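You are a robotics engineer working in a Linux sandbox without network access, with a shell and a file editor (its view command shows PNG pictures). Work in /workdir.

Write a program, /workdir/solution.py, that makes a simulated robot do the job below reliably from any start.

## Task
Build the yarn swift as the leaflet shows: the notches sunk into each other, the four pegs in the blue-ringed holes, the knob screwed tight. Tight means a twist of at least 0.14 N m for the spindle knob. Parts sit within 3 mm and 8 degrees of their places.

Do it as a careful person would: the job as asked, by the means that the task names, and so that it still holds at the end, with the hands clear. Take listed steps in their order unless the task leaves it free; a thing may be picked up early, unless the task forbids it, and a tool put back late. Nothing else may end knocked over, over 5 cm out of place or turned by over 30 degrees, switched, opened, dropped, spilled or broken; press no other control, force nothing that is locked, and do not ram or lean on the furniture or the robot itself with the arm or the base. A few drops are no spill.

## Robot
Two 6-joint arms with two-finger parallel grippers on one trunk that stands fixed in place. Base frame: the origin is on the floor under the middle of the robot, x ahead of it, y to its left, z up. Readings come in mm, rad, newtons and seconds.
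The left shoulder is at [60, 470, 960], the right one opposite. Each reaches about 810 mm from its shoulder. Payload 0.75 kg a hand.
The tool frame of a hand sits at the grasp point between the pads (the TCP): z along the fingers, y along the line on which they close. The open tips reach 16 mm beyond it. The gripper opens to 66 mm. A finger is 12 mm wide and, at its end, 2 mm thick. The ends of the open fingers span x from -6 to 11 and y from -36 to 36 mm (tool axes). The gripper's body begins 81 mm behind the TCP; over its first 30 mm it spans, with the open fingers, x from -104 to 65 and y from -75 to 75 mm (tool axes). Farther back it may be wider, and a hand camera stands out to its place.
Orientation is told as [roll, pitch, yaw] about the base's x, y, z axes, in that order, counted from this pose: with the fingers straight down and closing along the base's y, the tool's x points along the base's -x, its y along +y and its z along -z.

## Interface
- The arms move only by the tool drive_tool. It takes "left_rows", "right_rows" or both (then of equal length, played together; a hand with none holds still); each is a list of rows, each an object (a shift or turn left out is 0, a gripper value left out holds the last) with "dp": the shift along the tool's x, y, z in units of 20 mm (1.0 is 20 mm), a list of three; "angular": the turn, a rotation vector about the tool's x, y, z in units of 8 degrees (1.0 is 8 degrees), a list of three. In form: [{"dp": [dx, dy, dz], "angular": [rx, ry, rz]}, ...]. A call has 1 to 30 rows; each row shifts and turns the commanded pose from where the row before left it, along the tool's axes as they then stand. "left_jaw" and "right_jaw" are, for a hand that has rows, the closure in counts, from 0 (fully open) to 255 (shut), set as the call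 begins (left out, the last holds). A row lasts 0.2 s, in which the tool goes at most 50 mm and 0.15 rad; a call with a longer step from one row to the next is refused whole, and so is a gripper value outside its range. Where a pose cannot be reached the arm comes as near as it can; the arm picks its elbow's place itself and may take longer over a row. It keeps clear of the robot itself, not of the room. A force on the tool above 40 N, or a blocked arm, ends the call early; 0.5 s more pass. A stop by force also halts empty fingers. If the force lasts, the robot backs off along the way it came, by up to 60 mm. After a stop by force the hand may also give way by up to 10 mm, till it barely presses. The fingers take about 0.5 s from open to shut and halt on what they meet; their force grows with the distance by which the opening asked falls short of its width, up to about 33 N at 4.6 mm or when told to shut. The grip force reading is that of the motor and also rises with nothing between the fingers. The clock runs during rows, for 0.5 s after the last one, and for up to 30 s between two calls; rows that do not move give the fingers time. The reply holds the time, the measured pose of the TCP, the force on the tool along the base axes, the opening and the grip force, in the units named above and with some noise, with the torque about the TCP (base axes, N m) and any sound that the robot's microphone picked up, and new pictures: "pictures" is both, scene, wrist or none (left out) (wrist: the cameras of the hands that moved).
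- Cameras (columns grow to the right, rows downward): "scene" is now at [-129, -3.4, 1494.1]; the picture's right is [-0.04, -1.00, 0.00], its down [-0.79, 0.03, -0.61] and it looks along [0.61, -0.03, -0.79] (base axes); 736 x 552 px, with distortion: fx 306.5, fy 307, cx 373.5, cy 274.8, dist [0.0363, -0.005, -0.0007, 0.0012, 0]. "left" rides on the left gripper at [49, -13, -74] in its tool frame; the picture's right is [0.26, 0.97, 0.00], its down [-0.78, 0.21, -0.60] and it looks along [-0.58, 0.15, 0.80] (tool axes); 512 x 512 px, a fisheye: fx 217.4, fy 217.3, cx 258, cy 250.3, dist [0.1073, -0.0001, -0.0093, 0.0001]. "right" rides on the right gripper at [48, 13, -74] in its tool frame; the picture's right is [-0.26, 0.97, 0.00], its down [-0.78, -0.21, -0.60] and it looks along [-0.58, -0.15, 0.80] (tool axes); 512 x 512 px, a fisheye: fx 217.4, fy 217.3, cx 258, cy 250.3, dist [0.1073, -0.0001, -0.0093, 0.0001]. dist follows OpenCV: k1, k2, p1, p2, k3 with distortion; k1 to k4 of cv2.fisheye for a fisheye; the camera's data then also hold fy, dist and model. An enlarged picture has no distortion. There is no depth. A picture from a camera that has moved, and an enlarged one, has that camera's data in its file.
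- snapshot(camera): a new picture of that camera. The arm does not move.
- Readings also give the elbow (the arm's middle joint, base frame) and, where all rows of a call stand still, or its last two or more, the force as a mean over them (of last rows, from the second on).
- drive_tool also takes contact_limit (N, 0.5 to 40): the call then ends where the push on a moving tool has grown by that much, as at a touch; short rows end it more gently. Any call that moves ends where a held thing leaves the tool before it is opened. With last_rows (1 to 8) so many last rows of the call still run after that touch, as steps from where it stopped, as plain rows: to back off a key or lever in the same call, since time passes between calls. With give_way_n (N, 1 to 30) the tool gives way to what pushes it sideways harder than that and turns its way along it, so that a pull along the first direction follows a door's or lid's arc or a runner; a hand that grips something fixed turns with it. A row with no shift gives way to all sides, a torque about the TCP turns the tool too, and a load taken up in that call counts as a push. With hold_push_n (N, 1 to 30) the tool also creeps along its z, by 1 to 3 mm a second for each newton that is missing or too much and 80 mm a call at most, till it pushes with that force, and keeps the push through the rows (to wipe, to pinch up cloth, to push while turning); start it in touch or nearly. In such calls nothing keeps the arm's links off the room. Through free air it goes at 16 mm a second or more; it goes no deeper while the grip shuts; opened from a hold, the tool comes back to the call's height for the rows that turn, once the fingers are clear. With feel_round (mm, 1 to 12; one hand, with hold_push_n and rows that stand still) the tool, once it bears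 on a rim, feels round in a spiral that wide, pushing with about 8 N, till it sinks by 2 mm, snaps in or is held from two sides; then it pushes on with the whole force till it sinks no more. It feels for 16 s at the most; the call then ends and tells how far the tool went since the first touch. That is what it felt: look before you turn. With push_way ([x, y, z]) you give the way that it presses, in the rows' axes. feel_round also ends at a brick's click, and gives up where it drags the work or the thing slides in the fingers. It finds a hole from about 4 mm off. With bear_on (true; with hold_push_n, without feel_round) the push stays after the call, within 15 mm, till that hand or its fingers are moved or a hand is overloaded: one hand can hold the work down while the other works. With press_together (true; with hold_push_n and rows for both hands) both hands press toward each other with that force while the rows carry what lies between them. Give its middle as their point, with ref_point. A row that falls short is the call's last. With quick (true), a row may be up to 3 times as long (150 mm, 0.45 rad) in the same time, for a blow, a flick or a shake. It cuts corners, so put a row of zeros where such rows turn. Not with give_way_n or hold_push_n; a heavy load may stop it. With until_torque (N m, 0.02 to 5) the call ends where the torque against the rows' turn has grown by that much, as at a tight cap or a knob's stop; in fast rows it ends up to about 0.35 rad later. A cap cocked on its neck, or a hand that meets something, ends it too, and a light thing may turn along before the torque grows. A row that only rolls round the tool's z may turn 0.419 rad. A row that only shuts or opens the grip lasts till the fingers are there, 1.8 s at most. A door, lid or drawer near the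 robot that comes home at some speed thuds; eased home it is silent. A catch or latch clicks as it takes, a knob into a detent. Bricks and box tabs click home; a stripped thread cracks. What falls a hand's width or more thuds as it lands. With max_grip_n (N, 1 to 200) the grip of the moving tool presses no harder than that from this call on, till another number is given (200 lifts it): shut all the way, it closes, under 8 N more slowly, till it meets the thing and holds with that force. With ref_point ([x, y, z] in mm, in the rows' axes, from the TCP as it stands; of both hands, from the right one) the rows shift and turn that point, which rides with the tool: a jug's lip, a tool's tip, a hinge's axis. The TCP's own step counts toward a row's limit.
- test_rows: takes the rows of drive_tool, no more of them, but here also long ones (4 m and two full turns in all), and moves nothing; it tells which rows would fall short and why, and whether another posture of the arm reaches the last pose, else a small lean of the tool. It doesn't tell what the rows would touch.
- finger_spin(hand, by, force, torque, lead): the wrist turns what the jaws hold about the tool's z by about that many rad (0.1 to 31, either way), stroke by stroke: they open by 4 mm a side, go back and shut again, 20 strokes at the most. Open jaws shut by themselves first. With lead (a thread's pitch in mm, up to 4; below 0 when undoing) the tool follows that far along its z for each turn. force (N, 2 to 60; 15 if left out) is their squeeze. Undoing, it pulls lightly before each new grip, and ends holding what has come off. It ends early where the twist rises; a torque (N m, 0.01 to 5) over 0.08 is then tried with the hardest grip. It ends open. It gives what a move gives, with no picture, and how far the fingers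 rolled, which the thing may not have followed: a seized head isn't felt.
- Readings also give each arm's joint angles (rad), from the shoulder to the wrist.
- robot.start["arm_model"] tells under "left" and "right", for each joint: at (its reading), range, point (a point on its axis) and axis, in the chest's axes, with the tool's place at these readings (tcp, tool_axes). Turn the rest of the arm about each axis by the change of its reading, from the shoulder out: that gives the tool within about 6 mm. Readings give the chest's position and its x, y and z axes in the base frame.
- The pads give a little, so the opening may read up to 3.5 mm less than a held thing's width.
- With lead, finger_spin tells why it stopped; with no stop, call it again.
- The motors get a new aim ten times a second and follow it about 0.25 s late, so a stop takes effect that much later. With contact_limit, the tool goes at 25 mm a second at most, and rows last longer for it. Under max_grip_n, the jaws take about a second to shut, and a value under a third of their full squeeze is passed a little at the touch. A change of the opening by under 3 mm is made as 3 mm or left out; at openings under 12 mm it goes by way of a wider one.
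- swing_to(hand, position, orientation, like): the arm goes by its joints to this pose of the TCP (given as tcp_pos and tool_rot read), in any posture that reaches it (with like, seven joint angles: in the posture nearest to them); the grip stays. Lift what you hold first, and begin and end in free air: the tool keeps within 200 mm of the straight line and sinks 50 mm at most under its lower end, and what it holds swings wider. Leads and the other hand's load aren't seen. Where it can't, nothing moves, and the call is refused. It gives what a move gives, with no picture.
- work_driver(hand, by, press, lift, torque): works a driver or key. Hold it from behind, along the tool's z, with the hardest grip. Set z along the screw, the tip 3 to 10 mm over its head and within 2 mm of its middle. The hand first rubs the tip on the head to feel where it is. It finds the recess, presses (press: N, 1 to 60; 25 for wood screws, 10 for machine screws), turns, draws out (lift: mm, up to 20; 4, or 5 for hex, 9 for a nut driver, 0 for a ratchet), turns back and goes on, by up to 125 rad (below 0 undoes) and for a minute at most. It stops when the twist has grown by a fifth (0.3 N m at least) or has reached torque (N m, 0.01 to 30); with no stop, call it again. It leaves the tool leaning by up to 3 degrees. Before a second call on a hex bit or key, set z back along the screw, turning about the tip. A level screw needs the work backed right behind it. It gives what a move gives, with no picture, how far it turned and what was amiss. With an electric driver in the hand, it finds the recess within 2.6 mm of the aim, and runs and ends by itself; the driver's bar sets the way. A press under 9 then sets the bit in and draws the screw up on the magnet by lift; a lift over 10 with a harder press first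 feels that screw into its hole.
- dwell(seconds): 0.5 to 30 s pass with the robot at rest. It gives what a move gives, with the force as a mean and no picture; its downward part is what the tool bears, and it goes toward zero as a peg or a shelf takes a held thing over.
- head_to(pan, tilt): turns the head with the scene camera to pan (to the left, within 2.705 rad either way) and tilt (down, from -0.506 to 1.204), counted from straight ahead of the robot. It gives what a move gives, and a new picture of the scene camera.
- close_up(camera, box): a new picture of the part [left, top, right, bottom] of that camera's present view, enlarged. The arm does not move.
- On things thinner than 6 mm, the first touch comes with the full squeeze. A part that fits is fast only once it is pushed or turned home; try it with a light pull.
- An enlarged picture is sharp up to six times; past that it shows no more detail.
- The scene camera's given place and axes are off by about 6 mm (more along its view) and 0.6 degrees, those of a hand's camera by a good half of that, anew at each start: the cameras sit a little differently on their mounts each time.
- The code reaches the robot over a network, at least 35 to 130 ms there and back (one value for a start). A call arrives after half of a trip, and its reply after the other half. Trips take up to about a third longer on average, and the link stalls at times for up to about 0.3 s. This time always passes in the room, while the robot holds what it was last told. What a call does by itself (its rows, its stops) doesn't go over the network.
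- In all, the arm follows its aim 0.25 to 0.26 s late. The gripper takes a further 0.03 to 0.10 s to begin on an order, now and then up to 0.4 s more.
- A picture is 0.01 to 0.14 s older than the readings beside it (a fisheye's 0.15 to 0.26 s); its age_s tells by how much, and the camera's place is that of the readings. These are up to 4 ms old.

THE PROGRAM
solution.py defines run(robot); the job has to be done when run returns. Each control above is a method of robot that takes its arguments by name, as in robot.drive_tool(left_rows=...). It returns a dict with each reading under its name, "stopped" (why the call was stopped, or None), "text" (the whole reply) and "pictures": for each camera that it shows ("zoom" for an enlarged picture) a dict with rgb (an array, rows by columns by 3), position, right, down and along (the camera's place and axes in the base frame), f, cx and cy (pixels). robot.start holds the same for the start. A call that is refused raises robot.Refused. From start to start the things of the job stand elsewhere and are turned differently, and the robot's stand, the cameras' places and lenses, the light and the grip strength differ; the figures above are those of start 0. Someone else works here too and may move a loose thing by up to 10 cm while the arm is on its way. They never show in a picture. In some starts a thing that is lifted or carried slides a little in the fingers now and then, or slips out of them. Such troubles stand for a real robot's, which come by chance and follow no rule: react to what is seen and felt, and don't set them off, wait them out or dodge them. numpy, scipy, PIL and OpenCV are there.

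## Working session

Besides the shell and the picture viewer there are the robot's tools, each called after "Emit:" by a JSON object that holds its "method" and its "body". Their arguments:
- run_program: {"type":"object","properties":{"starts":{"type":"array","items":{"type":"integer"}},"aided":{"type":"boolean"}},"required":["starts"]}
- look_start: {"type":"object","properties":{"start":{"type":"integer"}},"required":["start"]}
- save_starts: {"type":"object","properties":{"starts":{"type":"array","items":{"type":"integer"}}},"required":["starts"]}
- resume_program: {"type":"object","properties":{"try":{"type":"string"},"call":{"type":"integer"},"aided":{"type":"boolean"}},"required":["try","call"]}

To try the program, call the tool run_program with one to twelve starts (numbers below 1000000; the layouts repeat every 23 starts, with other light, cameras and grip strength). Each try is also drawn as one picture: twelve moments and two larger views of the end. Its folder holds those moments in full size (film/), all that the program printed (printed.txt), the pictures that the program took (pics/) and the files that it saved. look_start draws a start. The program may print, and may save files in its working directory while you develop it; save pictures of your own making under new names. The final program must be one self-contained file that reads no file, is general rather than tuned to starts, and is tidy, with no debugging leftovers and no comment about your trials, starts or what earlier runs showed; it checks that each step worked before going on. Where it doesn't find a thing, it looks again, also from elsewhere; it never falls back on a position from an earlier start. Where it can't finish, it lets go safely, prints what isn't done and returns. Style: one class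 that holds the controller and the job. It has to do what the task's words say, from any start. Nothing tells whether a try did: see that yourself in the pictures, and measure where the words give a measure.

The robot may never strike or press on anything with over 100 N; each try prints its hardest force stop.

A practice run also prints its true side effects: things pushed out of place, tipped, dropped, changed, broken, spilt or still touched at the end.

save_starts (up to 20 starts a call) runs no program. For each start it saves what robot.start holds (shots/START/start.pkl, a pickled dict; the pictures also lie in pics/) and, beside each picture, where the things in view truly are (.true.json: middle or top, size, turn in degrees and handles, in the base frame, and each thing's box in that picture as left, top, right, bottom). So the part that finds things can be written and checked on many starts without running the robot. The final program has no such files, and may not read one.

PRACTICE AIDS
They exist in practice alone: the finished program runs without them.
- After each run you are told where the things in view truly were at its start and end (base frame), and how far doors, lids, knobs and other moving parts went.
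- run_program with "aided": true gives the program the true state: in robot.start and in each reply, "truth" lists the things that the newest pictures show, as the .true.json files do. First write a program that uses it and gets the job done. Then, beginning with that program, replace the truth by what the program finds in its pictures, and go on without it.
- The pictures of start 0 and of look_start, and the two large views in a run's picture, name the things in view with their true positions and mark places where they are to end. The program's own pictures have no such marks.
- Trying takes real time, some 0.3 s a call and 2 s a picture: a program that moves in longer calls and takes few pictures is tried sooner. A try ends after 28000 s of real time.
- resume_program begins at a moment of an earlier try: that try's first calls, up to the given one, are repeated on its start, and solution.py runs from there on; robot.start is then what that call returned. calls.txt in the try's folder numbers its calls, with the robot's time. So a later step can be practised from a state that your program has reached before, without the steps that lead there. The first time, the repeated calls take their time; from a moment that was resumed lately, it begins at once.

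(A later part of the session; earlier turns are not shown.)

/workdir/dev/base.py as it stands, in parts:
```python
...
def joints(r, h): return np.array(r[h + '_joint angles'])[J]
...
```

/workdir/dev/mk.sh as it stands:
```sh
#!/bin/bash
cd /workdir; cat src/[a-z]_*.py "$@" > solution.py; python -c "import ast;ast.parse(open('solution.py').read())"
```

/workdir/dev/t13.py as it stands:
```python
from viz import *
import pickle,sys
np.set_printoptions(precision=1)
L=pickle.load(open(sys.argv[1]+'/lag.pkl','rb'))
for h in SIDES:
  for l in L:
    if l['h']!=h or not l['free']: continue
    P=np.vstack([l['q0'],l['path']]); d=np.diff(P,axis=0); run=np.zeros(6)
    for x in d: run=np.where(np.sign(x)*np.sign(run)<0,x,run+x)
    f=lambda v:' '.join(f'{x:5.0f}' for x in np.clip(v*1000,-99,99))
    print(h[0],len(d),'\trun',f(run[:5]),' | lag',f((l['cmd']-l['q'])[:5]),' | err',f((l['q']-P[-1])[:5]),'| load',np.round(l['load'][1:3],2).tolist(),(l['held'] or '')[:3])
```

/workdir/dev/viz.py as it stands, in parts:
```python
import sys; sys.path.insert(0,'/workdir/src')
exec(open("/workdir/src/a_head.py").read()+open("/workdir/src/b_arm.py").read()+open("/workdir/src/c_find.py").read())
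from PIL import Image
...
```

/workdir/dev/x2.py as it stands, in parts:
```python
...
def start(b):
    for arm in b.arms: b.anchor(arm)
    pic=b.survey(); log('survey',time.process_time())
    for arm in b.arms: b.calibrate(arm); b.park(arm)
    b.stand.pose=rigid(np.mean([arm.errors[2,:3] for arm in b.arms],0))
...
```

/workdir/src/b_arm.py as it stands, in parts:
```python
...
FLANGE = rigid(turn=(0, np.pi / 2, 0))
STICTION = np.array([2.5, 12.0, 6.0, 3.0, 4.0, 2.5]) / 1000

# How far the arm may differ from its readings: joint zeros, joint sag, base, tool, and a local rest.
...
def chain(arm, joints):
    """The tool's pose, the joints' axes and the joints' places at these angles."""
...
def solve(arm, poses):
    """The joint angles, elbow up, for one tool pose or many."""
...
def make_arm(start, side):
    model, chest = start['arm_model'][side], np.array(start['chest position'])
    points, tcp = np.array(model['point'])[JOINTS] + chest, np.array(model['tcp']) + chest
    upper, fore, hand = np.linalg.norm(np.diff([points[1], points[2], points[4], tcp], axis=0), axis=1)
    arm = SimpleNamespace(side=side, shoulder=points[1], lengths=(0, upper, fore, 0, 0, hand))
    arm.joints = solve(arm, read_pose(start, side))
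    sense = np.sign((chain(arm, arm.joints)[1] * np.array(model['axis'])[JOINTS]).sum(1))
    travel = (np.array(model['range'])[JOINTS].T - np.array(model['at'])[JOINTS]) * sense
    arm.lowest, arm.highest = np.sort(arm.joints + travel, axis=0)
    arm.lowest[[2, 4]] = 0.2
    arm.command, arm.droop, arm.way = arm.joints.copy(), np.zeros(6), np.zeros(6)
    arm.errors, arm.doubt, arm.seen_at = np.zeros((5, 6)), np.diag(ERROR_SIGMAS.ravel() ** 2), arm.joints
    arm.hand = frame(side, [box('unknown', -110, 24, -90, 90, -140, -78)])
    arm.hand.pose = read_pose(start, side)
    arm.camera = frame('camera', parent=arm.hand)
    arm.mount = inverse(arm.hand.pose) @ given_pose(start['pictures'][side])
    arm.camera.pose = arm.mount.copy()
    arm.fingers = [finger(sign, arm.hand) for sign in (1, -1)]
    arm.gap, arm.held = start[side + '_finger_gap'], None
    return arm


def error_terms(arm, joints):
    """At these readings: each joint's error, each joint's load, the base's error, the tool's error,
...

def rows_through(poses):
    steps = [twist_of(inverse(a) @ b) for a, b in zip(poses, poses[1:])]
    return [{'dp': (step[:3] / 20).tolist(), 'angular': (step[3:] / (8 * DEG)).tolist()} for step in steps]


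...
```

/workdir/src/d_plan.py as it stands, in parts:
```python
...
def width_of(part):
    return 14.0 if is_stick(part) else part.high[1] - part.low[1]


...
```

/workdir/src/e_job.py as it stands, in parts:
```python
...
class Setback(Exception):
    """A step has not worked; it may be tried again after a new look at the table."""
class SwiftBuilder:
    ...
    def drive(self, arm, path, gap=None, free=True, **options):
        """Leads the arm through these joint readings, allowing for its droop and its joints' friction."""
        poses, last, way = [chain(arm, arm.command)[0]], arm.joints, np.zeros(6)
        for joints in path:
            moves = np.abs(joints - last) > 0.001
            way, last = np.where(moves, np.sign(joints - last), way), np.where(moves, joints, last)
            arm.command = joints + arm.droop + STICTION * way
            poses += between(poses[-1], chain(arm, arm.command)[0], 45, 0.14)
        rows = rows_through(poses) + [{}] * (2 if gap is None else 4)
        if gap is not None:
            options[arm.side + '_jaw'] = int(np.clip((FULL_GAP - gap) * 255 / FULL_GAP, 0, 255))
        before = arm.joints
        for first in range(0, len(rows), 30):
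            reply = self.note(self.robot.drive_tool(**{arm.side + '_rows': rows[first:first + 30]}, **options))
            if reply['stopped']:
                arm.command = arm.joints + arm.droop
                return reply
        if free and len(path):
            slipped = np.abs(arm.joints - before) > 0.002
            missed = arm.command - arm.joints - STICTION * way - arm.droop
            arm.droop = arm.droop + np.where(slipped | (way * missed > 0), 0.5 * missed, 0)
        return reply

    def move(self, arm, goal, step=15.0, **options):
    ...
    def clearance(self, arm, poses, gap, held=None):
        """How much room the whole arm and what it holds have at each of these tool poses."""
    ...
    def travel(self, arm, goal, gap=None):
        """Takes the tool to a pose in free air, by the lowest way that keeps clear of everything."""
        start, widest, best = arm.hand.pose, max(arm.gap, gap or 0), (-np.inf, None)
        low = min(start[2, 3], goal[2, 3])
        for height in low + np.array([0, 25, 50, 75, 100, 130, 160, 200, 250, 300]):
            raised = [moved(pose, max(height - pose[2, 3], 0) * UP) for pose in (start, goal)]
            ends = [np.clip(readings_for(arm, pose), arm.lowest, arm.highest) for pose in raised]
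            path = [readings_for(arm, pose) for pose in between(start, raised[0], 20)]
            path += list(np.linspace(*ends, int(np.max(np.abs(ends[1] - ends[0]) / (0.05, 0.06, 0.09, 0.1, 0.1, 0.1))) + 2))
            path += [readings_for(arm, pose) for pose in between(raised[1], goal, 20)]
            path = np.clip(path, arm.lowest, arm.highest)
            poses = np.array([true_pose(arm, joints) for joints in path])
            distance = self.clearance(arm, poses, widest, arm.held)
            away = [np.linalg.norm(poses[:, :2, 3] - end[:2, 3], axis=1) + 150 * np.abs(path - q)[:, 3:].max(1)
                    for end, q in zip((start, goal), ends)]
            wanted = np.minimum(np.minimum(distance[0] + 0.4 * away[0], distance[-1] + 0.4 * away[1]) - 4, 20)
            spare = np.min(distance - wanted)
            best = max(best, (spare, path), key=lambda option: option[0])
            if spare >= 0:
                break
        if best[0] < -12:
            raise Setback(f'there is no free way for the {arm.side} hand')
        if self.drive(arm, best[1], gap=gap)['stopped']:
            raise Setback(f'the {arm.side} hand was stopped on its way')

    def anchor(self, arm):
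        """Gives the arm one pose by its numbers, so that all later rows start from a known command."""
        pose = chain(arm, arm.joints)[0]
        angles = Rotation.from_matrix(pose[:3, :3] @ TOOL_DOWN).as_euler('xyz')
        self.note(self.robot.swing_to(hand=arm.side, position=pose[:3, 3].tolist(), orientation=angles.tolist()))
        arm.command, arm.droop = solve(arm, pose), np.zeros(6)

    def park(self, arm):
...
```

View /workdir/runs/014_start1/film.png

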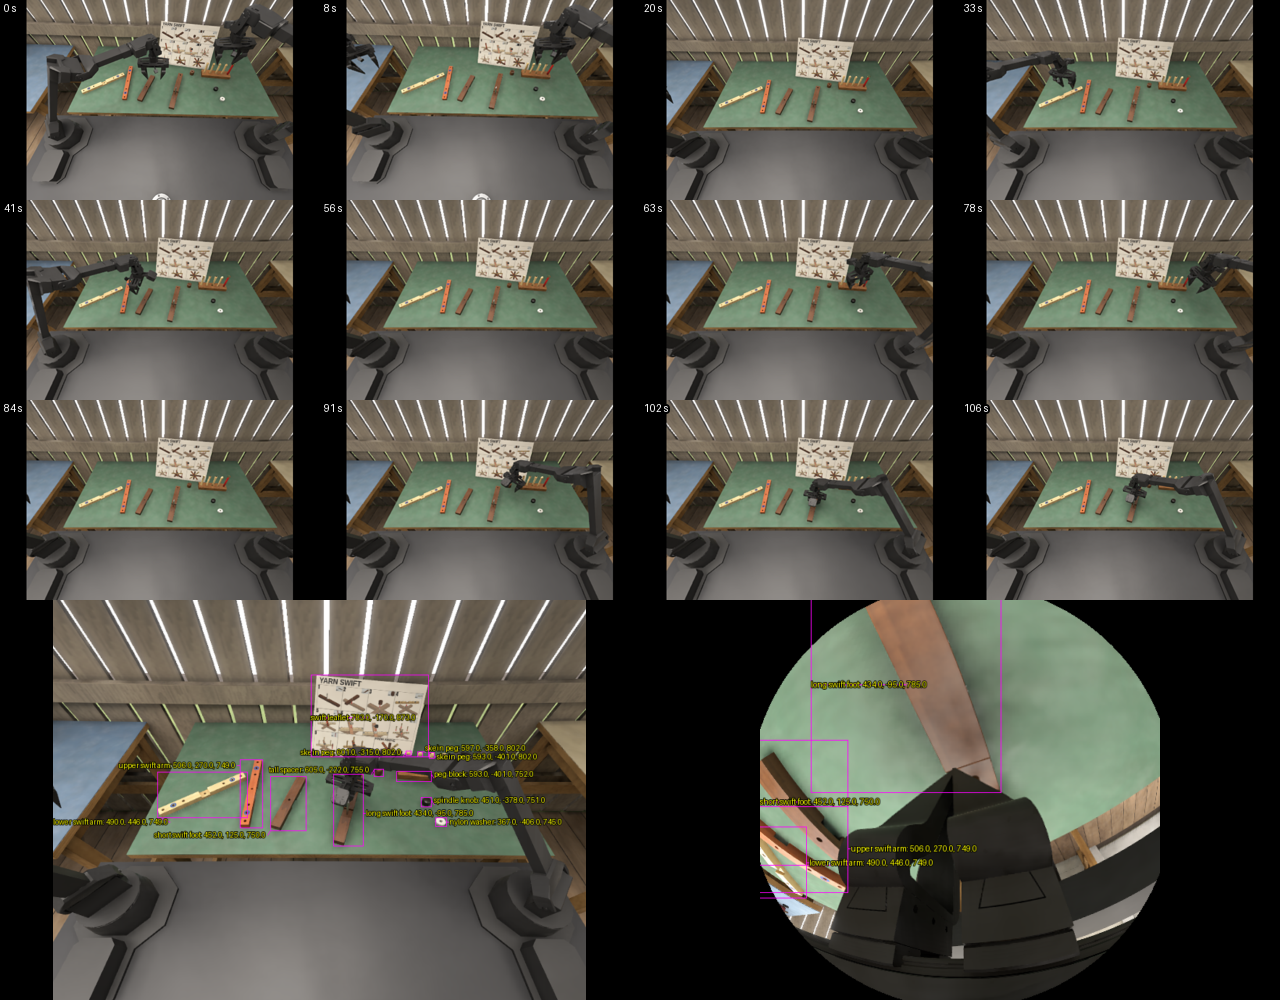

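View /workdir/runs/014_start1/o042.jpg

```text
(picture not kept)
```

```bash
cd /workdir/dev; python t13.py ../runs/014_start1; ls ../runs; cat ../runs/014_start1/calls.txt | head -5
```

```text
l 40 	run    99   -99    99     3   -99  | lag     8   -12    -5     2     2  | err    -5     0    11     1    -6 | load [0.51, 0.58] 
l 27 	run   -99    99   -99    -1   -99  | lag     1    -6   -16    -1    -2  | err    -1    18     5    -3     1 | load [0.79, 0.56] 
l 13 	run   -99    99   -99    44    99  | lag     0    -3   -22     0     5  | err     0     6     8     3     2 | load [0.95, 0.58] 
l 16 	run    99   -99    99    99   -99  | lag     1   -29     2     8    -9  | err     4     5    -8    -6     7 | load [0.82, 0.59] 
l 15 	run    99   -99    99   -99    99  | lag     2   -24    -1    -2     4  | err     1    -3    -1     1    -1 | load [0.68, 0.55] 
l 23 	run    99   -99    99     1    99  | lag     1   -15     1    -1     3  | err     2   -11    -2     2    -0 | load [0.5, 0.59] 
r 32 	run   -99   -99    99    -1   -99  | lag    -2   -11    -3     0    -3  | err    -1    -1     9    -0    -1 | load [0.51, 0.58] 
r 28 	run    99    99   -99     0   -99  | lag    -4     1   -23    -3     2  | err     6    11    12     3    -6 | load [0.79, 0.56] 
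r 13 	run    99    99   -99    37    99  | lag     1    -8   -12     3     1  | err    -1    14    -4    -1     6 | load [0.95, 0.58] 
r 15 	run   -99   -99    99   -92   -99  | lag     1   -29     3     3    -4  | err    -6     5    -5    -6    -0 | load [0.83, 0.59] 
r 15 	run   -99   -99    99    99    99  | lag    -5   -22     0     5     6  | err     3    -5    -0     1    -2 | load [0.69, 0.55] 
r 22 	run   -99   -99    99    -0    99  | lag     0   -10     1     0    -4  | err    -4   -14    -1     2     9 | load [0.51, 0.59] 
r 36 	run    99    99   -99     3   -99  | lag    -0    -5   -21    -1     6  | err     4    12    10     6   -13 | load [1.06, 0.54] 
r 2 	run     0    11    14    -3   -33  | lag     1    -3    -5    -2     4  | err    -2     4     1    -2    -5 | load [1.06, 0.53] 
r 1 	run     2    -4    -1     2     5  | lag     5   -30    -8     5    -2  | err    -2     5    -3    -2    12 | load [1.06, 0.53] 
r 1 	run     2    -5     3     2   -12  | lag     6   -33    -2     2    -5  | err    -2     5    -2     2     1 | load [1.06, 0.53] 
r 1 	run     2    -5     2    -2    -1  | lag     7   -36     1    -5    -2  | err    -2     6    -3     2     2 | load [1.06, 0.53] 
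r 3 	run     3    34     9    -2   -46  | lag     5    -9    -1     1    -2  | err     1    -0     0    -5    -3 | load [1.06, 0.52] 
r 3 	run     0   -37    -2    -0    39  | lag     3   -45    -8     2     2  | err     0    12    -5    -0     2 | load [1.06, 0.53] lon
r 19 	run    -0    31    25     8   -52  | lag     3   -27    -5     2    -0  | err   -99   -27   -24    -8    54 | load [1.06, 0.54] lon
002_start0
003_start0
004_start0
005_start0
005_start10
005_start3
006_start2
007_start2
008_start9
010_start0
011_start23
011_start24
011_start25
011_start26
011_start27
011_start28
011_start29
011_start30
011_start31
011_start32
011_start33
011_start34
012_start3
013_start1
014_start1
1 0.8 s swing_to
2 1.6 s swing_to
3 8.2 s drive_tool
4 11.2 s drive_tool
5 17.8 s drive_tool
```

```bash
cd /workdir; python - <<'EOF'
import re
p='src/b_arm.py'; s=open(p).read()
s=s.replace('''STICTION = np.array([2.5, 12.0, 6.0, 3.0, 4.0, 2.5]) / 1000
''','''
# How far each joint trails its command: its droop and its friction, and how both grow with its load.
LAGS = np.array([[0, 0, 2, 0], [-10, -43, 13, 13], [-9, 0, 7, 0], [0, 0, 2.5, 0], [0, 0, 2.5, 0], [0, 0, 2, 0]]) / 1000
LAG_SIGMAS = np.array([[4, 0, 1, 0], [8, 15, 4, 4], [8, 0, 3, 0], [4, 5, 2, 0], [4, 5, 1.5, 0], [4, 0, 1.5, 0]]) / 1000
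''')
s=s.replace('''    arm.command, arm.droop, arm.way = arm.joints.copy(), np.zeros(6), np.zeros(6)
''','''    arm.command, arm.anchored = arm.joints, False
    arm.lags, arm.lag_doubt = LAGS.copy(), np.eye(4) * LAG_SIGMAS[:, None] ** 2
''')
s=s.replace('''def rows_through(poses):''','''def lag_terms(arm, joints, way):
    load = error_terms(arm, joints)[1] - (0, 0.7, 0.55, 0, 0, 0)
    return np.column_stack([np.ones(6), load, way, way * load])


def learn_lags(arm, before, way):
    """Takes in how far the joints have stayed behind their command after a move through free air."""
    terms, travelled = lag_terms(arm, arm.joints, way), np.abs(arm.joints - before)
    missed = arm.command - arm.joints - (terms * arm.lags).sum(1)
    arm.lag_doubt[:, 0, 0] += (0.0008 + 0.003 * min(travelled.max(), 1)) ** 2
    cross = np.einsum('jab,jb->ja', arm.lag_doubt, terms)
    gain = cross / ((cross * terms).sum(1) + (0.002 + 0.003 * min(travelled.max(), 1)) ** 2)[:, None]
    gain *= ((way * missed > 0) | ((way != 0) & (travelled > 0.0015)))[:, None]
    arm.lags = arm.lags + gain * missed[:, None]
    arm.lag_doubt -= gain[:, :, None] * cross[:, None]


def rows_through(poses):''')
open(p,'w').write(s)
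p='src/e_job.py'; s=open(p).read()
s=s.replace('''arm.command = joints + arm.droop + STICTION * way''','''arm.command = joints + (lag_terms(arm, joints, way) * arm.lags).sum(1)''')
s=s.replace('''                arm.command = arm.joints + arm.droop
                return reply
        if free and len(path):
            slipped = np.abs(arm.joints - before) > 0.002
            missed = arm.command - arm.joints - STICTION * way - arm.droop
            arm.droop = arm.droop + np.where(slipped | (way * missed > 0), 0.5 * missed, 0)
        return reply
''','''                arm.command, arm.anchored = arm.joints, False
                break
        if arm.held and gap is None and arm.gap < width_of(arm.held) - 6:
            raise Setback(f'the {arm.held.name} has slipped out of the fingers')
        if free and len(path) and not reply['stopped']:
            learn_lags(arm, before, way)
        return reply
''')
s=s.replace('''        """Gives the arm one pose by its numbers, so that all later rows start from a known command."""
        pose = chain(arm, arm.joints)[0]
''','''        """Gives the arm its command by its numbers, so that all later rows start from a known pose."""
        pose = chain(arm, arm.command)[0]
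''')
s=s.replace('''        arm.command, arm.droop = solve(arm, pose), np.zeros(6)
''','''        arm.anchored = True
''')
s=s.replace('''        start, widest, best = arm.hand.pose,''','''        if not arm.anchored and self.clearance(arm, arm.hand.pose[None], arm.gap, arm.held)[0] > 15:
            self.anchor(arm)
        start, widest, best = arm.hand.pose,''')
open(p,'w').write(s)
p='dev/x2.py'; s=open(p).read()
s=s.replace("    for arm in b.arms: b.anchor(arm)\n","")
open(p,'w').write(s)
EOF
dev/mk.sh dev/exp.py dev/x2.py
```

```text
(no output)
```

Emit:
{"method": "run_program", "body": {"starts": [24,25]}}

```text
start 24: the program ran to its end; ended at 365 s after 194 calls; force stops 0; side effects: sw knob is still touched; picture: runs/015_start24/film.png
truly, at the start (base frame, mm): long swift foot middle [437.0, -93.0, 785.0], turned -14.0 degrees; short swift foot middle [452.0, 125.0, 750.0], turned -19.0 degrees; tall spacer middle [605.0, -222.0, 755.0], turned -146.0 degrees; lower swift arm middle [490.0, 446.0, 749.0], turned 125.0 degrees; upper swift arm middle [506.0, 270.0, 749.0], turned 1.0 degrees; nylon washer middle [367.0, -406.0, 745.0], turned 141.0 degrees; skein peg middle [601.0, -315.0, 802.0], turned -96.0 degrees; skein peg middle [597.0, -358.0, 802.0], turned -96.0 degrees; skein peg middle [593.0, -401.0, 802.0], turned -96.0 degrees; skein peg middle [588.0, -444.0, 802.0], turned -96.0 degrees; yarn guide post middle [584.0, -486.0, 810.0], turned -96.0 degrees; spindle knob middle [451.0, -378.0, 751.0], turned 118.0 degrees; peg block middle [593.0, -401.0, 752.0], turned -96.0 degrees
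truly, at the end (base frame, mm): long swift foot middle [385.0, -31.0, 785.0], turned -76.0 degrees; short swift foot middle [375.0, 8.0, 750.0], turned -166.0 degrees; tall spacer middle [375.0, 8.0, 775.0], turned -131.0 degrees; lower swift arm middle [376.0, 7.0, 799.0], turned -31.0 degrees; upper swift arm middle [376.0, 7.0, 799.0], turned 59.0 degrees; nylon washer middle [376.0, 7.0, 813.0], turned 66.0 degrees; skein peg middle [601.0, -315.0, 802.0], turned -96.0 degrees; skein peg middle [597.0, -358.0, 802.0], turned -96.0 degrees; skein peg middle [593.0, -401.0, 802.0], turned -96.0 degrees; skein peg middle [588.0, -444.0, 802.0], turned -96.0 degrees; yarn guide post middle [584.0, -486.0, 810.0], turned -96.0 degrees; spindle knob middle [376.0, 9.0, 840.0], turned 42.0 degrees; swift leaflet middle [783.0, -170.0, 873.0], turned -101.0 degrees

start 25: the program crashed; ended at 268 s after 164 calls; force stops 0; side effects: sw foot is still touched; picture: runs/015_start25/film.png
truly, at the start (base frame, mm): long swift foot middle [491.0, -63.0, 785.0], turned 71.0 degrees; short swift foot middle [443.0, 202.0, 750.0], turned -2.0 degrees; tall spacer middle [314.0, -446.0, 755.0], turned -122.0 degrees; lower swift arm middle [482.0, 313.0, 749.0], turned -12.0 degrees; upper swift arm middle [499.0, 464.0, 749.0], turned -1.0 degrees; nylon washer middle [370.0, -101.0, 745.0], turned 27.0 degrees; skein peg middle [498.0, -355.0, 802.0], turned -105.0 degrees; skein peg middle [487.0, -397.0, 802.0], turned -105.0 degrees; skein peg middle [476.0, -438.0, 802.0], turned -105.0 degrees; skein peg middle [465.0, -480.0, 802.0], turned -105.0 degrees; yarn guide post middle [454.0, -521.0, 810.0], turned -105.0 degrees; spindle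 knob middle [599.0, -351.0, 751.0], turned -156.0 degrees; peg block middle [476.0, -438.0, 752.0], turned -105.0 degrees
truly, at the end (base frame, mm): long swift foot middle [360.0, -53.0, 785.0], turned -67.0 degrees; short swift foot middle [343.0, -17.0, 775.0], turned -158.0 degrees; tall spacer middle [314.0, -446.0, 755.0], turned -122.0 degrees; lower swift arm middle [482.0, 313.0, 749.0], turned -12.0 degrees; upper swift arm middle [499.0, 464.0, 749.0], turned -1.0 degrees; nylon washer middle [527.0, -237.0, 745.0], turned 28.0 degrees; skein peg middle [498.0, -355.0, 802.0], turned -105.0 degrees; skein peg middle [487.0, -397.0, 802.0], turned -105.0 degrees; skein peg middle [476.0, -438.0, 802.0], turned -105.0 degrees; skein peg middle [465.0, -480.0, 802.0], turned -105.0 degrees; yarn guide post middle [454.0, -521.0, 810.0], turned -105.0 degrees; spindle knob middle [599.0, -351.0, 751.0], turned -156.0 degrees; peg block middle [476.0, -438.0, 752.0], turned -105.0 degrees
Traceback (most recent call last):
  File "solution.py", line 1391, in run
    for n in list(SEATS)[:5]: mount(b,n)
                              ~~~~~^^^^^
  File "solution.py", line 1376, in mount
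    b.lower(arm,parent,seat,entry,b.drop_of(part) if end is None else end); b.look(arm); rel('low')
    ~~~~~~~^^^^^^^^^^^^^^^^^^^^^^^^^^^^^^^^^^^^^^^^^^^^^^^^^^^^^^^^^^^^^^^
  File "solution.py", line 1310, in lower
    raise Setback(f'the {part.name} does not go down')
<run_path>.Setback: the short foot does not go down
```

```bash
cd /workdir; sed -n '21,400p' runs/015_start24/out.txt | cut -c1-170
```

```text
[30] travel [0.1 1.2 -0.9 0.0 0.4 -0.1] F [2 -2 0] gap 66.1
[30] SITE [380.0 10.0 740.0 0.0 0.0 -75.0] from [408.4 -79.2 740.0 0.0 0.0 -13.8] 0.4
[30] TAKE long foot right at [34 0 11] z [0.00 0.00 -1.00] cpu 8
[32] travel [2.5 2.1 1.5 0.3 -0.3 0.2] F [-1 0 -0] gap 59.9
[33] look right hand [0.1 0.3 1.4 0.0 0.1 0.0] | long foot 0.98 [-2.9 -1.3 0.0 -0.0 0.0 0.3] 
[34]   move [2.3 -0.5 2.0 0.3 -0.1 -0.4] F [1 0 1] gap 59.9
[35]   move [1.0 -1.2 0.1 0.1 0.2 0.3] F [1 0 0] gap 59.9
[36]   move [-0.6 -0.4 0.4 -0.3 -0.0 0.2] F [1 2 -1] gap 59.9
[37] look right hand [0.0 -0.0 0.2 0.0 0.1 0.0] | long foot 0.98 [-0.4 -0.3 0.0 -0.0 0.0 0.0] 
[38]   move [-0.5 -0.3 -0.9 -0.4 -0.1 -0.2] F [0 0 1] gap 59.9
[39]   gap  F [-1 -2 8] gap 35.5
[40]   move [-1.6 -1.4 -2.6 -0.3 0.4 -0.1] F [-0 0 -4] gap 35.5
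[41] look right hand [0.0 -0.1 -0.0 -0.0 -0.0 0.0] | long foot 0.94 [0.4 -0.0 0.2 0.3 -0.0 0.1] 
[42] travel [-3.5 -0.3 -1.3 -0.2 0.2 0.2] F [-0 0 -0] gap 35.5
[43] look right hand [0.0 0.0 0.0 0.0 0.0 0.0] | long foot 0.95 [1.4 0.1 -0.0 0.5 -0.4 -0.1] 
[44]   move [0.3 -1.1 -0.5 -0.1 -0.1 -0.2] F [-3 -4 -1] gap 35.5
[45]   move [1.0 1.6 2.9 0.2 0.1 -0.1] F [-4 -5 2] gap 35.5
[46]   gap  F [1 1 0] gap 46.4
[47]   move [0.8 2.3 6.0 0.5 -0.2 0.1] F [1 0 -3] gap 46.4
[48] look right hand [-0.2 -0.3 -0.2 -0.1 0.1 -0.0] | long foot 0.99 [1.5 -1.9 -0.0 -0.0 0.0 -0.0] 
[48] TAKE short foot left at [0 0 14] z [0.21 -0.00 -0.98] cpu 9
[50] travel [-1.6 -0.3 -2.9 -0.0 -0.1 0.0] F [1 -2 -0] gap 46.4
[52] travel [-0.9 -1.2 0.9 -0.3 0.0 0.3] F [-3 2 0] gap 59.9
[53] look left hand [1.3 0.3 1.8 -0.1 0.2 0.0] | short foot 1.00 [-0.3 0.1 -0.0 0.0 0.0 -0.2] 
[54]   move [2.2 -0.8 -0.4 -0.1 -0.3 -0.1] F [-4 4 1] gap 59.9
[55]   move [0.5 0.2 2.5 -0.1 -0.2 0.3] F [5 -5 -2] gap 59.9
[56]   move [-0.4 0.3 1.0 -0.2 -0.1 -0.3] F [-3 2 1] gap 59.9
[57] look left hand [0.0 0.0 -0.1 0.0 0.0 0.0] | short foot 1.00 [-0.7 -0.0 -0.0 0.0 0.0 -0.0] 
[58]   move [-0.0 0.2 -0.7 0.0 -0.1 0.1] F [-4 4 1] gap 59.9
[59]   gap  F [-3 2 1] gap 35.6
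[60]   move [-1.7 1.5 -1.6 0.4 0.5 -0.3] F [-0 -0 -3] gap 35.6
[61] look left hand [-0.1 0.0 0.1 0.1 -0.0 0.0] | short foot 0.98 [0.2 -0.2 0.3 0.1 0.1 -0.1] 
[63] travel [-1.0 0.7 0.2 0.0 0.2 0.2] F [1 0 0] gap 35.6
[64] look left hand [0.2 -0.2 0.3 0.1 0.1 0.0] | long foot 0.81 [0.2 -1.0 0.0 -0.0 0.0 0.1] | short foot 0.89 [-0.5 0.2 0.4 -0.1 -0.4 0.2] 
[65]   move [-0.7 0.2 -1.8 0.5 0.1 0.0] F [-1 1 -0] gap 35.6
[66] look left hand [-0.3 -0.0 0.0 0.0 0.1 0.0] | short foot 0.86 [0.2 0.0 0.0 0.0 0.0 -0.0] 
[67]   move [-0.2 0.1 1.0 -0.4 -0.2 0.1] F [2 -4 -2] gap 35.6
[68]   move [1.7 -2.2 3.0 -0.8 -0.3 -0.1] F [-1 2 0] gap 35.6
[69]   move [1.1 -0.3 -0.7 -0.2 -0.1 -0.1] F [-0 1 1] gap 35.6
[70]   move [1.2 -0.9 0.4 -0.2 -0.0 0.1] F [1 -1 -0] gap 35.6
[71]   move [1.4 -1.0 1.0 -0.3 -0.2 0.2] F [1 0 0] gap 35.6
[72]   move [0.7 0.1 -0.5 -0.0 -0.1 0.2] F [-0 1 0] gap 35.6
[73]   move [1.0 0.0 2.1 -0.2 -0.3 0.2] F [0 -1 3] gap 35.6
[74] look left hand [0.2 -0.0 0.4 0.0 0.0 -0.0] | short foot 0.91 [0.6 0.2 0.2 0.6 0.4 -0.1] 
[74] REL low [3.3 -0.0 17.0 0.4 0.2 0.3]
[75]   gap  F [1 -0 2] gap 45.5
[76]   move [-0.7 0.4 2.9 -0.5 -0.1 -0.1] F [1 -0 -3] gap 45.5
[77] look left hand [-0.2 0.1 -0.1 0.0 0.0 -0.0] | short foot 0.93 [1.3 0.3 0.1 0.2 -0.2 0.4] 
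[77] REL left [1.3 0.3 0.1 0.2 -0.2 0.4]
[77] TAKE spacer right at [0 0 20] z [0.39 -0.11 -0.91] cpu 11
[79] travel [-0.2 1.4 -0.8 -0.3 0.4 0.4] F [2 2 0] gap 45.5
[81] travel [-1.3 4.1 2.1 0.2 0.1 0.3] F [1 1 1] gap 58.3
[82] look right hand [0.8 0.5 0.4 -0.2 0.1 0.0] | spacer 0.85 [0.8 -0.3 -0.0 0.0 0.0 0.0] 
[83]   move [1.2 -1.3 1.8 0.3 -0.0 -0.0] F [1 0 2] gap 58.3
[84]   move [0.4 0.0 0.4 0.1 -0.2 -0.2] F [-1 -1 1] gap 58.3
[85] look right hand [0.1 0.1 -0.1 -0.0 -0.0 0.0] | spacer 0.88 [0.3 -0.3 -0.0 0.0 0.0 0.0] 
[86]   move [-0.3 0.4 -1.9 -0.2 -0.1 -0.0] F [-4 -2 1] gap 58.3
[87]   gap  F [1 -0 1] gap 32.8
[88]   move [-1.8 0.0 -2.3 -0.0 0.7 -0.1] F [-1 -0 -3] gap 32.8
[89] look right hand [-0.1 -0.1 0.0 0.0 -0.0 -0.0] | spacer 0.92 [0.8 -0.2 1.4 -0.1 -0.6 -0.0] 
[90] travel [-2.4 0.3 0.7 -0.2 -0.1 -0.1] F [0 -1 -2] gap 32.8
[91] look right hand [0.1 0.4 0.3 0.0 0.0 -0.1] | long foot 1.00 [1.3 1.3 0.0 0.0 0.0 -0.0] | spacer 0.88 [0.5 -0.2 -0.8 0.8 0.7 0.0] 
[92]   move [2.1 0.5 1.0 -0.1 -0.1 -0.2] F [1 0 2] gap 32.8
[93] look right hand [-0.1 0.1 0.1 0.0 0.1 -0.0] | spacer 0.90 [-0.0 0.1 0.0 0.1 -0.0 0.0] 
[94]   move [1.0 -0.4 3.6 0.3 -0.2 -0.0] F [3 6 -1] gap 32.8
[95]   move [0.5 -0.7 -0.7 0.1 -0.1 -0.0] F [-2 -3 0] gap 32.8
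[96]   move [1.0 0.4 -1.3 0.1 -0.1 -0.2] F [0 1 1] gap 32.8
[97]   move [2.0 0.8 4.0 0.0 -0.4 0.2] F [-0 -1 9] gap 32.8
[98]   move [0.7 0.1 -1.0 0.1 -0.1 -0.1] F [0 -1 1] gap 32.8
[99]   move [0.9 0.7 -0.7 0.2 -0.1 -0.2] F [0 -0 1] gap 32.8
[100]   move [1.1 0.6 -0.7 0.2 -0.0 -0.1] F [1 1 -0] gap 32.8
[101]   move [1.0 1.1 1.1 0.3 -0.1 -0.2] F [-1 -1 6] gap 32.8
[102] look right hand [0.4 -0.3 -0.0 -0.1 -0.1 0.0] | spacer 1.00 [-0.2 -0.0 0.3 -0.2 1.1 0.0] 
[102] REL low [0.3 0.0 0.3 0.2 0.8 -0.1]
[103]   gap  F [0 -0 1] gap 43.7
[104]   move [0.3 0.3 1.5 0.5 -0.4 -0.4] F [0 0 -2] gap 43.7
[105] look right hand [-0.1 0.0 -0.1 0.0 0.0 -0.0] | spacer 1.00 [0.1 0.2 -0.5 0.2 0.4 0.0] 
[105] REL left [0.1 0.2 -0.5 0.2 0.4 0.0]
[105] TAKE lower arm left at [0 0 11] z [0.21 0.00 -0.98] cpu 12
[107] travel [-0.0 0.7 -3.5 0.4 0.2 0.3] F [2 -2 0] gap 43.7
[109] travel [3.9 -1.2 0.8 -0.1 -0.6 -0.3] F [-4 0 0] gap 53.6
[110] look left hand [-0.1 -0.0 -0.7 0.2 0.1 -0.0] | lower arm 0.97 [-0.2 -0.1 -0.0 0.0 -0.0 -0.6] 
[111]   move [0.3 0.2 -0.5 -0.1 -0.1 0.2] F [1 -1 2] gap 53.6
[112] look left hand [0.1 -0.0 0.2 0.0 -0.1 -0.0] | lower arm 0.94 [0.3 -0.1 0.0 -0.0 0.0 -0.0] 
[113]   move [-0.5 -0.3 0.3 -0.0 0.4 -0.4] F [1 0 2] gap 53.6
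[114]   gap  F [2 -1 7] gap 29.7
[115]   move [0.9 0.0 -1.6 -0.0 0.0 0.0] F [-0 0 -3] gap 29.7
[116] look left hand [0.0 0.0 0.0 0.0 0.0 0.0] | lower arm 0.82 [-0.0 0.1 0.1 -0.3 0.5 0.1] 
[118] travel [0.5 -0.6 1.2 -0.3 -0.1 0.3] F [-1 4 -1] gap 29.7
[119] look left hand [0.0 0.1 0.4 -0.2 0.0 0.1] | long foot 0.99 [-1.8 0.6 0.0 0.0 0.0 0.1] | lower arm 0.93 [0.0 -0.1 0.1 0.2 -0.0 -0.1] 
[120]   move [-0.8 0.9 -0.5 0.0 -0.0 0.0] F [0 -2 0] gap 29.7
[121] look left hand [0.1 -0.0 0.0 -0.0 -0.0 0.0] | lower arm 0.92 [-0.0 0.0 -0.0 0.1 -0.0 -0.0] 
[122]   move [-0.1 0.3 -0.2 0.4 0.0 0.0] F [-3 4 -2] gap 29.7
[123]   move [-0.7 0.2 -0.1 0.1 -0.0 -0.1] F [1 -2 1] gap 29.7
[124]   move [-0.6 0.2 -0.8 0.1 -0.1 -0.0] F [1 -2 0] gap 29.7
[125]   move [-0.5 0.7 0.8 -0.0 -0.1 -0.0] F [1 -1 -1] gap 29.7
[126]   move [0.5 -1.1 1.8 -0.1 0.1 -0.0] F [-3 5 1] gap 29.7
[127] look left hand [0.0 -0.0 -0.1 -0.0 0.0 0.0] | lower arm 0.92 [0.0 -0.0 0.1 -0.2 0.0 0.0] 
[127] REL low [0.9 -1.0 0.9 -0.3 0.0 -0.1]
[128]   gap  F [-1 3 2] gap 39.8
[129]   move [0.4 -1.8 4.4 -0.5 -0.2 -0.1] F [2 -4 -0] gap 39.8
[130] look left hand [0.6 0.4 0.3 0.0 0.0 0.0] | lower arm 0.96 [-0.5 -0.6 3.6 0.1 -0.4 -0.1] 
[130] REL left [-0.5 -0.6 3.6 0.1 -0.4 -0.1]
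[130] TAKE upper arm left at [0 0 14] z [-0.21 0.00 -0.98] cpu 14
[131] travel [0.7 3.0 -0.3 0.1 -0.1 0.5] F [1 0 2] gap 53.6
[132] look left hand [-0.1 0.0 0.5 0.0 -0.0 0.0] | upper arm 0.75 [-0.9 0.5 0.0 0.0 0.0 -0.2] 
[133]   move [-0.5 -0.4 -0.7 -0.2 -0.0 0.3] F [2 -0 2] gap 53.6
[134] look left hand [0.0 -0.0 -0.0 0.0 0.0 0.0] | upper arm 0.93 [0.0 -0.0 -0.0 0.0 -0.0 0.1] 
[135]   move [0.6 0.2 -0.1 0.0 0.1 -0.2] F [-4 2 1] gap 53.6
[136]   gap  F [-2 0 6] gap 29.7
[137]   move [-1.0 0.2 -2.4 0.1 0.3 -0.1] F [-1 0 -4] gap 29.7
[138] look left hand [0.0 0.0 0.0 0.0 0.0 0.0] | upper arm 0.97 [0.7 0.1 0.0 0.1 -0.1 -0.0] 
[139] travel [-2.8 0.8 0.8 -0.1 -0.1 -0.4] F [1 -1 0] gap 29.7
[140] look left hand [-0.2 -0.2 0.6 -0.0 0.0 -0.0] | long foot 0.96 [-1.7 -1.3 0.0 0.0 -0.0 -0.3] | upper arm 0.76 [0.0 -0.2 0.0 -0.4 0.0 -0.0] 
[141]   move [-0.1 0.8 0.6 -0.0 -0.0 0.1] F [0 -1 -1] gap 29.7
[142] look left hand [-0.1 -0.1 -0.0 0.0 -0.1 0.0] | upper arm 0.77 [-0.0 0.0 0.0 0.1 -0.0 -0.0] 
[143]   move [1.2 -0.2 -0.3 0.2 0.0 0.1] F [1 -1 1] gap 29.7
[144]   move [1.7 -0.5 3.9 0.0 0.0 0.1] F [-0 3 6] gap 29.7
[145]   move [2.0 -1.7 7.0 -0.3 -0.1 0.2] F [-1 3 16] gap 29.7
[146]   move [0.1 0.1 -1.4 0.4 0.1 -0.3] F [1 -2 -3] gap 29.7
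[147] look left hand [-0.0 0.1 0.0 0.0 -0.0 0.0] | long foot 0.98 [1.2 0.4 0.0 -0.0 -0.0 -0.1] | upper arm 0.83 [-0.0 0.0 0.0 -0.0 -0.0 0.0] 
[148]   move [0.9 -0.8 -1.5 -0.0 -0.1 0.2] F [3 -5 -4] gap 29.7
[149] look left hand [0.0 0.2 -0.0 0.0 -0.0 0.0] | upper arm 0.81 [-0.0 0.0 0.0 0.2 -0.0 -0.0] 
[150]   move [-0.7 0.4 -0.7 0.5 0.3 -0.1] F [-2 1 2] gap 29.7
[151] look left hand [-0.0 0.0 0.1 0.0 -0.0 -0.0] | upper arm 0.82 [-0.0 0.0 -0.0 0.1 -0.0 0.0] 
[151] REL low [0.2 1.1 12.6 0.6 -0.4 -0.1]
[152]   gap  F [0 -1 1] gap 39.8
[153]   move [-0.8 0.3 0.6 -0.0 0.1 -0.5] F [-0 -0 -2] gap 39.8
[154] look left hand [0.1 0.1 -0.2 0.0 0.0 0.0] | upper arm 0.71 [0.1 0.3 0.1 -0.1 -0.0 0.1] 
[154] REL left [0.1 0.3 0.1 -0.1 -0.0 0.1]
[154] TAKE washer right at [0 0 10] z [-0.42 0.00 -0.91] cpu 16
[156] travel [0.3 2.5 2.1 -0.2 0.4 0.4] F [2 3 1] gap 39.8
[157] travel [2.4 2.1 -3.3 0.1 -0.2 -0.1] F [-1 -0 1] gap 55.6
[158] look right hand [-0.2 -0.6 -0.5 0.0 -0.1 0.0] | washer 1.00 [-0.4 1.3 0.0 -0.0 -0.0 -0.0] 
[159]   move [-0.4 -0.1 -1.2 -0.1 0.2 0.2] F [-0 1 1] gap 55.6
[160] look right hand [0.2 0.0 -0.1 -0.0 0.0 -0.0] | washer 1.00 [0.0 -0.2 -0.0 0.0 -0.0 0.0] 
[161]   move [1.2 1.0 0.7 0.2 -0.3 0.3] F [-0 -0 2] gap 55.6
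[162]   move [0.2 -0.3 0.4 -0.1 -0.0 -0.1] F [1 1 2] gap 55.6
[163]   gap  F [2 0 2] gap 30.6
[164]   move [-0.2 -0.7 -0.1 -0.2 0.2 0.1] F [3 1 -3] gap 30.6
[165] look right hand [0.0 -0.1 0.0 0.0 0.0 0.0] | washer 0.96 [-0.1 -0.0 -0.2 -0.4 0.1 -0.0] 
[166] travel [-2.5 -1.1 0.2 -0.3 -0.1 0.4] F [-0 -0 1] gap 30.6
[167] look right hand [-0.2 -0.2 0.7 0.1 -0.2 0.1] | long foot 0.95 [1.9 -1.2 0.0 0.0 0.0 -0.0] | washer 0.77 [0.1 0.1 0.2 0.5 -0.1 0.0] 
[168]   move [0.6 -0.8 1.2 0.1 -0.0 0.1] F [0 1 2] gap 30.6
[169] look right hand [-0.1 0.1 0.0 0.0 0.0 0.0] | washer 0.78 [0.0 0.0 -0.1 0.1 -0.4 0.0] 
[170]   move [1.0 -0.7 0.7 -0.3 -0.2 0.1] F [0 1 1] gap 30.6
[171]   move [-0.1 -0.3 -0.8 0.1 0.0 -0.3] F [1 2 -2] gap 30.6
[172]   move [0.4 0.0 1.3 0.1 -0.1 -0.1] F [0 1 1] gap 30.6
[173]   move [1.1 0.1 1.5 0.1 -0.1 0.0] F [-0 -0 3] gap 30.6
[174]   move [1.2 0.5 1.1 0.1 -0.1 -0.2] F [-1 0 2] gap 30.6
[175] look right hand [-0.1 -0.2 -0.1 0.0 0.0 -0.0] | washer 0.76 [0.0 -0.1 -0.1 0.0 -0.3 0.0] 
[175] REL low [0.6 0.3 -0.0 0.1 -0.1 0.1]
[176]   gap  F [0 1 2] gap 42.5
[177]   move [0.5 1.2 1.0 0.3 -0.2 -0.2] F [1 -0 -2] gap 42.7
[178] look right hand [-0.0 0.0 -0.0 -0.0 -0.0 -0.0] | washer 0.72 [0.5 0.2 0.0 -0.1 0.3 -0.0] 
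[178] REL left [0.5 0.2 0.0 -0.1 0.3 -0.0]
[178] STATE washer
[178] TAKE knob right at [-1 0 12] z [0.00 0.00 -1.00] cpu 18
[179] travel [0.9 -0.7 -0.8 0.3 -0.0 -0.2] F [4 0 -2] gap 54.5
[180] look right hand [0.1 -0.1 0.1 -0.0 0.0 0.0] | knob 0.74 [0.6 0.3 -0.0 0.0 -0.0 -0.0] 
[181]   move [-0.9 -0.5 -1.5 0.1 0.3 -0.2] F [0 -0 2] gap 54.5
[182] look right hand [0.0 0.1 -0.2 -0.0 0.0 -0.0] | knob 0.82 [0.0 0.2 -0.0 -0.0 -0.0 0.0] 
[183]   move [-0.4 0.1 0.7 0.1 0.1 -0.0] F [0 -1 1] gap 54.5
[184]   gap  F [-1 -0 2] gap 30.4
[185]   move [1.8 0.9 1.0 0.0 -0.2 -0.2] F [0 0 -3] gap 30.4
[186] look right hand [-0.0 -0.0 -0.0 0.0 -0.0 0.0] | knob 0.80 [0.7 -0.1 -1.1 0.3 -0.4 0.0] 
[187] travel [-2.1 1.5 1.8 -0.1 -0.2 0.3] F [-4 -6 -1] gap 30.4
[188] look right hand [0.0 0.1 0.2 0.1 -0.1 -0.0] | long foot 0.96 [0.4 0.1 0.0 0.0 0.0 0.0] | knob 0.79 [0.6 0.0 -0.9 0.0 -0.1 0.0] 
[189]   move [0.4 0.2 1.3 0.1 -0.1 -0.1] F [-1 -1 0] gap 30.4
[190] look right hand [0.1 -0.0 -0.1 -0.0 0.0 -0.0] | knob 0.78 [0.2 0.3 -0.5 0.4 -0.4 0.0] 
[191]   move [0.4 -0.0 0.7 -0.2 -0.1 -0.0] F [1 -0 1] gap 30.4
[192] look right hand [-0.0 0.1 0.1 0.0 0.0 -0.0] | knob 0.80 [0.1 -0.2 -0.1 0.0 -0.1 0.0] 
[192] REL low [0.3 0.6 8.5 0.1 -0.3 -0.0]
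[192] STATE knob
```

```bash
cd /workdir; sed -n '21,400p' runs/015_start25/out.txt | cut -c1-170 | awk '/TAKE short/{f=1} f' | head -50
```

```text
[67] TAKE short foot left at [0 0 14] z [-0.21 0.00 -0.98] cpu 11
[69] travel [-1.5 3.2 -5.3 0.1 0.0 -0.1] F [2 -2 0] gap 46.5
[71] travel [-0.9 -3.6 -0.2 -0.2 -0.4 -0.3] F [-4 2 1] gap 60.1
[72] look left hand [-0.2 0.5 0.7 0.1 0.0 -0.0] | short foot 1.00 [-0.0 -0.8 -0.0 -0.0 -0.0 -0.2] 
[73]   move [1.0 1.0 -0.8 -0.0 0.0 0.1] F [-1 0 2] gap 60.1
[74]   move [0.2 0.7 0.9 -0.1 0.2 0.1] F [3 -1 -1] gap 60.1
[75] look left hand [-0.1 0.1 -0.1 0.0 -0.0 -0.0] | short foot 1.00 [0.2 0.5 -0.0 -0.0 -0.0 0.1] 
[76]   move [-2.7 2.0 -1.8 0.5 0.9 0.2] F [-1 1 2] gap 60.1
[77]   move [1.8 -1.2 -0.0 -0.1 -0.1 -0.2] F [1 0 -2] gap 60.1
[78]   move [2.7 -1.5 2.1 -0.5 -0.4 0.0] F [4 -3 -2] gap 60.1
[79]   move [-0.6 0.0 -1.0 0.2 -0.1 0.1] F [0 0 1] gap 60.1
[80]   gap  F [-0 -0 1] gap 35.6
[81]   move [0.0 -0.2 -1.0 -0.1 0.2 -0.0] F [1 0 -3] gap 35.6
[82] look left hand [-0.1 -0.0 -0.0 0.0 -0.0 0.0] | short foot 0.97 [0.2 0.3 0.1 0.1 -0.1 -0.1] 
[84] travel [-1.0 -1.0 -1.3 -0.4 0.2 -0.1] F [-0 -1 0] gap 35.6
[85] look left hand [-0.9 -0.0 -0.0 0.0 0.1 0.1] | long foot 0.91 [-1.0 0.3 -0.0 -0.0 -0.0 0.2] | short foot 0.91 [0.3 -0.2 0.4 0.1 0.2 0.1] 
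[86]   move [-1.0 -0.9 0.9 -0.1 -0.0 0.1] F [-0 -1 -0] gap 35.6
[87] look left hand [-0.4 -0.0 -0.0 -0.0 0.1 -0.0] | short foot 0.92 [-0.1 -0.0 0.1 -0.1 -0.0 -0.0] 
[88]   move [0.4 0.7 0.9 0.1 0.1 0.1] F [1 -1 -1] gap 35.6
[89]   move [0.4 0.4 -1.6 0.4 0.2 0.2] F [0 1 -0] gap 35.6
[90]   move [0.5 -0.7 -0.6 0.3 0.2 0.0] F [-1 -0 0] gap 35.6
[91]   move [0.1 0.1 0.2 0.1 0.1 -0.0] F [-0 -0 1] gap 35.6
[92]   move [0.1 -0.0 -0.5 0.2 0.2 -0.0] F [-0 0 1] gap 35.6
[93]   move [-0.5 1.2 3.7 0.4 0.1 -0.1] F [-4 6 8] gap 35.6
[94]   move [1.0 -1.4 4.0 -0.0 -0.1 0.0] F [-1 1 6] gap 35.6
[95]   move [1.0 -2.3 1.6 -0.0 0.1 0.1] F [0 -1 -4] gap 35.6
[96] look left hand [0.1 -0.1 0.2 0.0 0.0 0.0] | long foot 0.81 [2.2 -2.1 0.0 -0.0 -0.0 -0.0] | short foot 0.87 [-0.7 0.0 0.2 -0.1 -0.1 0.0] 
[97]   move [2.9 -0.4 2.2 -0.2 -0.0 0.4] F [4 -4 -3] gap 35.6
[98] look left hand [-0.1 -0.1 0.2 0.0 0.0 0.0] | short foot 0.91 [-0.2 -0.1 0.1 -0.1 -0.0 -0.0] 
[99]   move [1.7 0.7 1.4 -0.1 0.1 0.4] F [4 -5 -3] gap 35.6
[100]   move [0.0 1.2 -2.4 0.1 0.0 -0.3] F [4 -5 -2] gap 35.6
[101]   move [1.6 -2.4 5.2 -0.2 -0.1 -0.2] F [-2 4 -1] gap 35.6
[102]   move [1.0 -1.2 4.4 -0.3 -0.6 -0.1] F [-0 -2 12] gap 35.6
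[103]   move [0.9 -1.2 4.5 -0.2 -0.5 -0.2] F [-4 5 6] gap 35.6
[104]   move [-0.4 0.5 -0.3 0.2 0.1 0.2] F [0 -1 -3] gap 35.6
[105] look left hand [0.1 -0.0 0.1 0.0 -0.0 0.0] | long foot 0.73 [0.1 -2.3 0.0 0.0 -0.0 0.7] | short foot 0.89 [-0.0 -0.0 0.0 -0.1 -0.0 -0.0] 
[106]   move [0.7 -0.4 1.0 -0.1 -0.1 -0.1] F [3 -6 -3] gap 35.6
[107] look left hand [0.1 0.1 -0.1 0.0 -0.0 0.0] | short foot 0.91 [-0.0 0.1 -0.0 0.2 0.0 0.0] 
[108]   move [-0.7 0.7 -2.2 0.3 0.1 0.1] F [-1 2 0] gap 35.6
[109]   move [-0.0 -1.0 3.1 -0.4 -0.0 0.2] F [4 -7 -4] gap 35.6
[110]   move [-0.9 0.3 -0.3 -0.2 0.0 -0.3] F [-1 2 1] gap 35.6
[111]   move [0.4 -1.0 3.7 0.1 -0.1 -0.3] F [-3 8 8] gap 35.6
[112]   move [0.7 -1.3 3.4 -0.5 -0.6 -0.2] F [1 -1 13] gap 35.6
[113]   move [-0.5 0.4 1.9 0.0 0.1 0.1] F [2 -6 -3] gap 35.6
[114] look left hand [0.1 -0.0 0.1 -0.0 0.0 0.0] | long foot 0.74 [-0.8 -1.7 0.0 0.0 -0.0 0.6] | short foot 0.91 [0.1 -0.1 0.0 -0.3 0.0 -0.0] 
[115]   move [-1.2 2.7 -3.1 0.3 0.2 0.1] F [-0 2 -0] gap 35.6
[116] look left hand [0.1 0.4 0.1 -0.0 0.0 0.0] | short foot 0.97 [-0.1 0.0 -0.0 0.0 -0.0 -0.0] 
[117]   move [0.5 0.1 -0.2 0.0 0.1 -0.1] F [2 -5 -3] gap 35.6
[118]   move [0.2 0.9 4.1 0.4 0.0 -0.1] F [-3 6 9] gap 35.6
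[119]   move [0.9 -0.0 3.5 0.1 -0.2 -0.1] F [-0 3 6] gap 35.6
```

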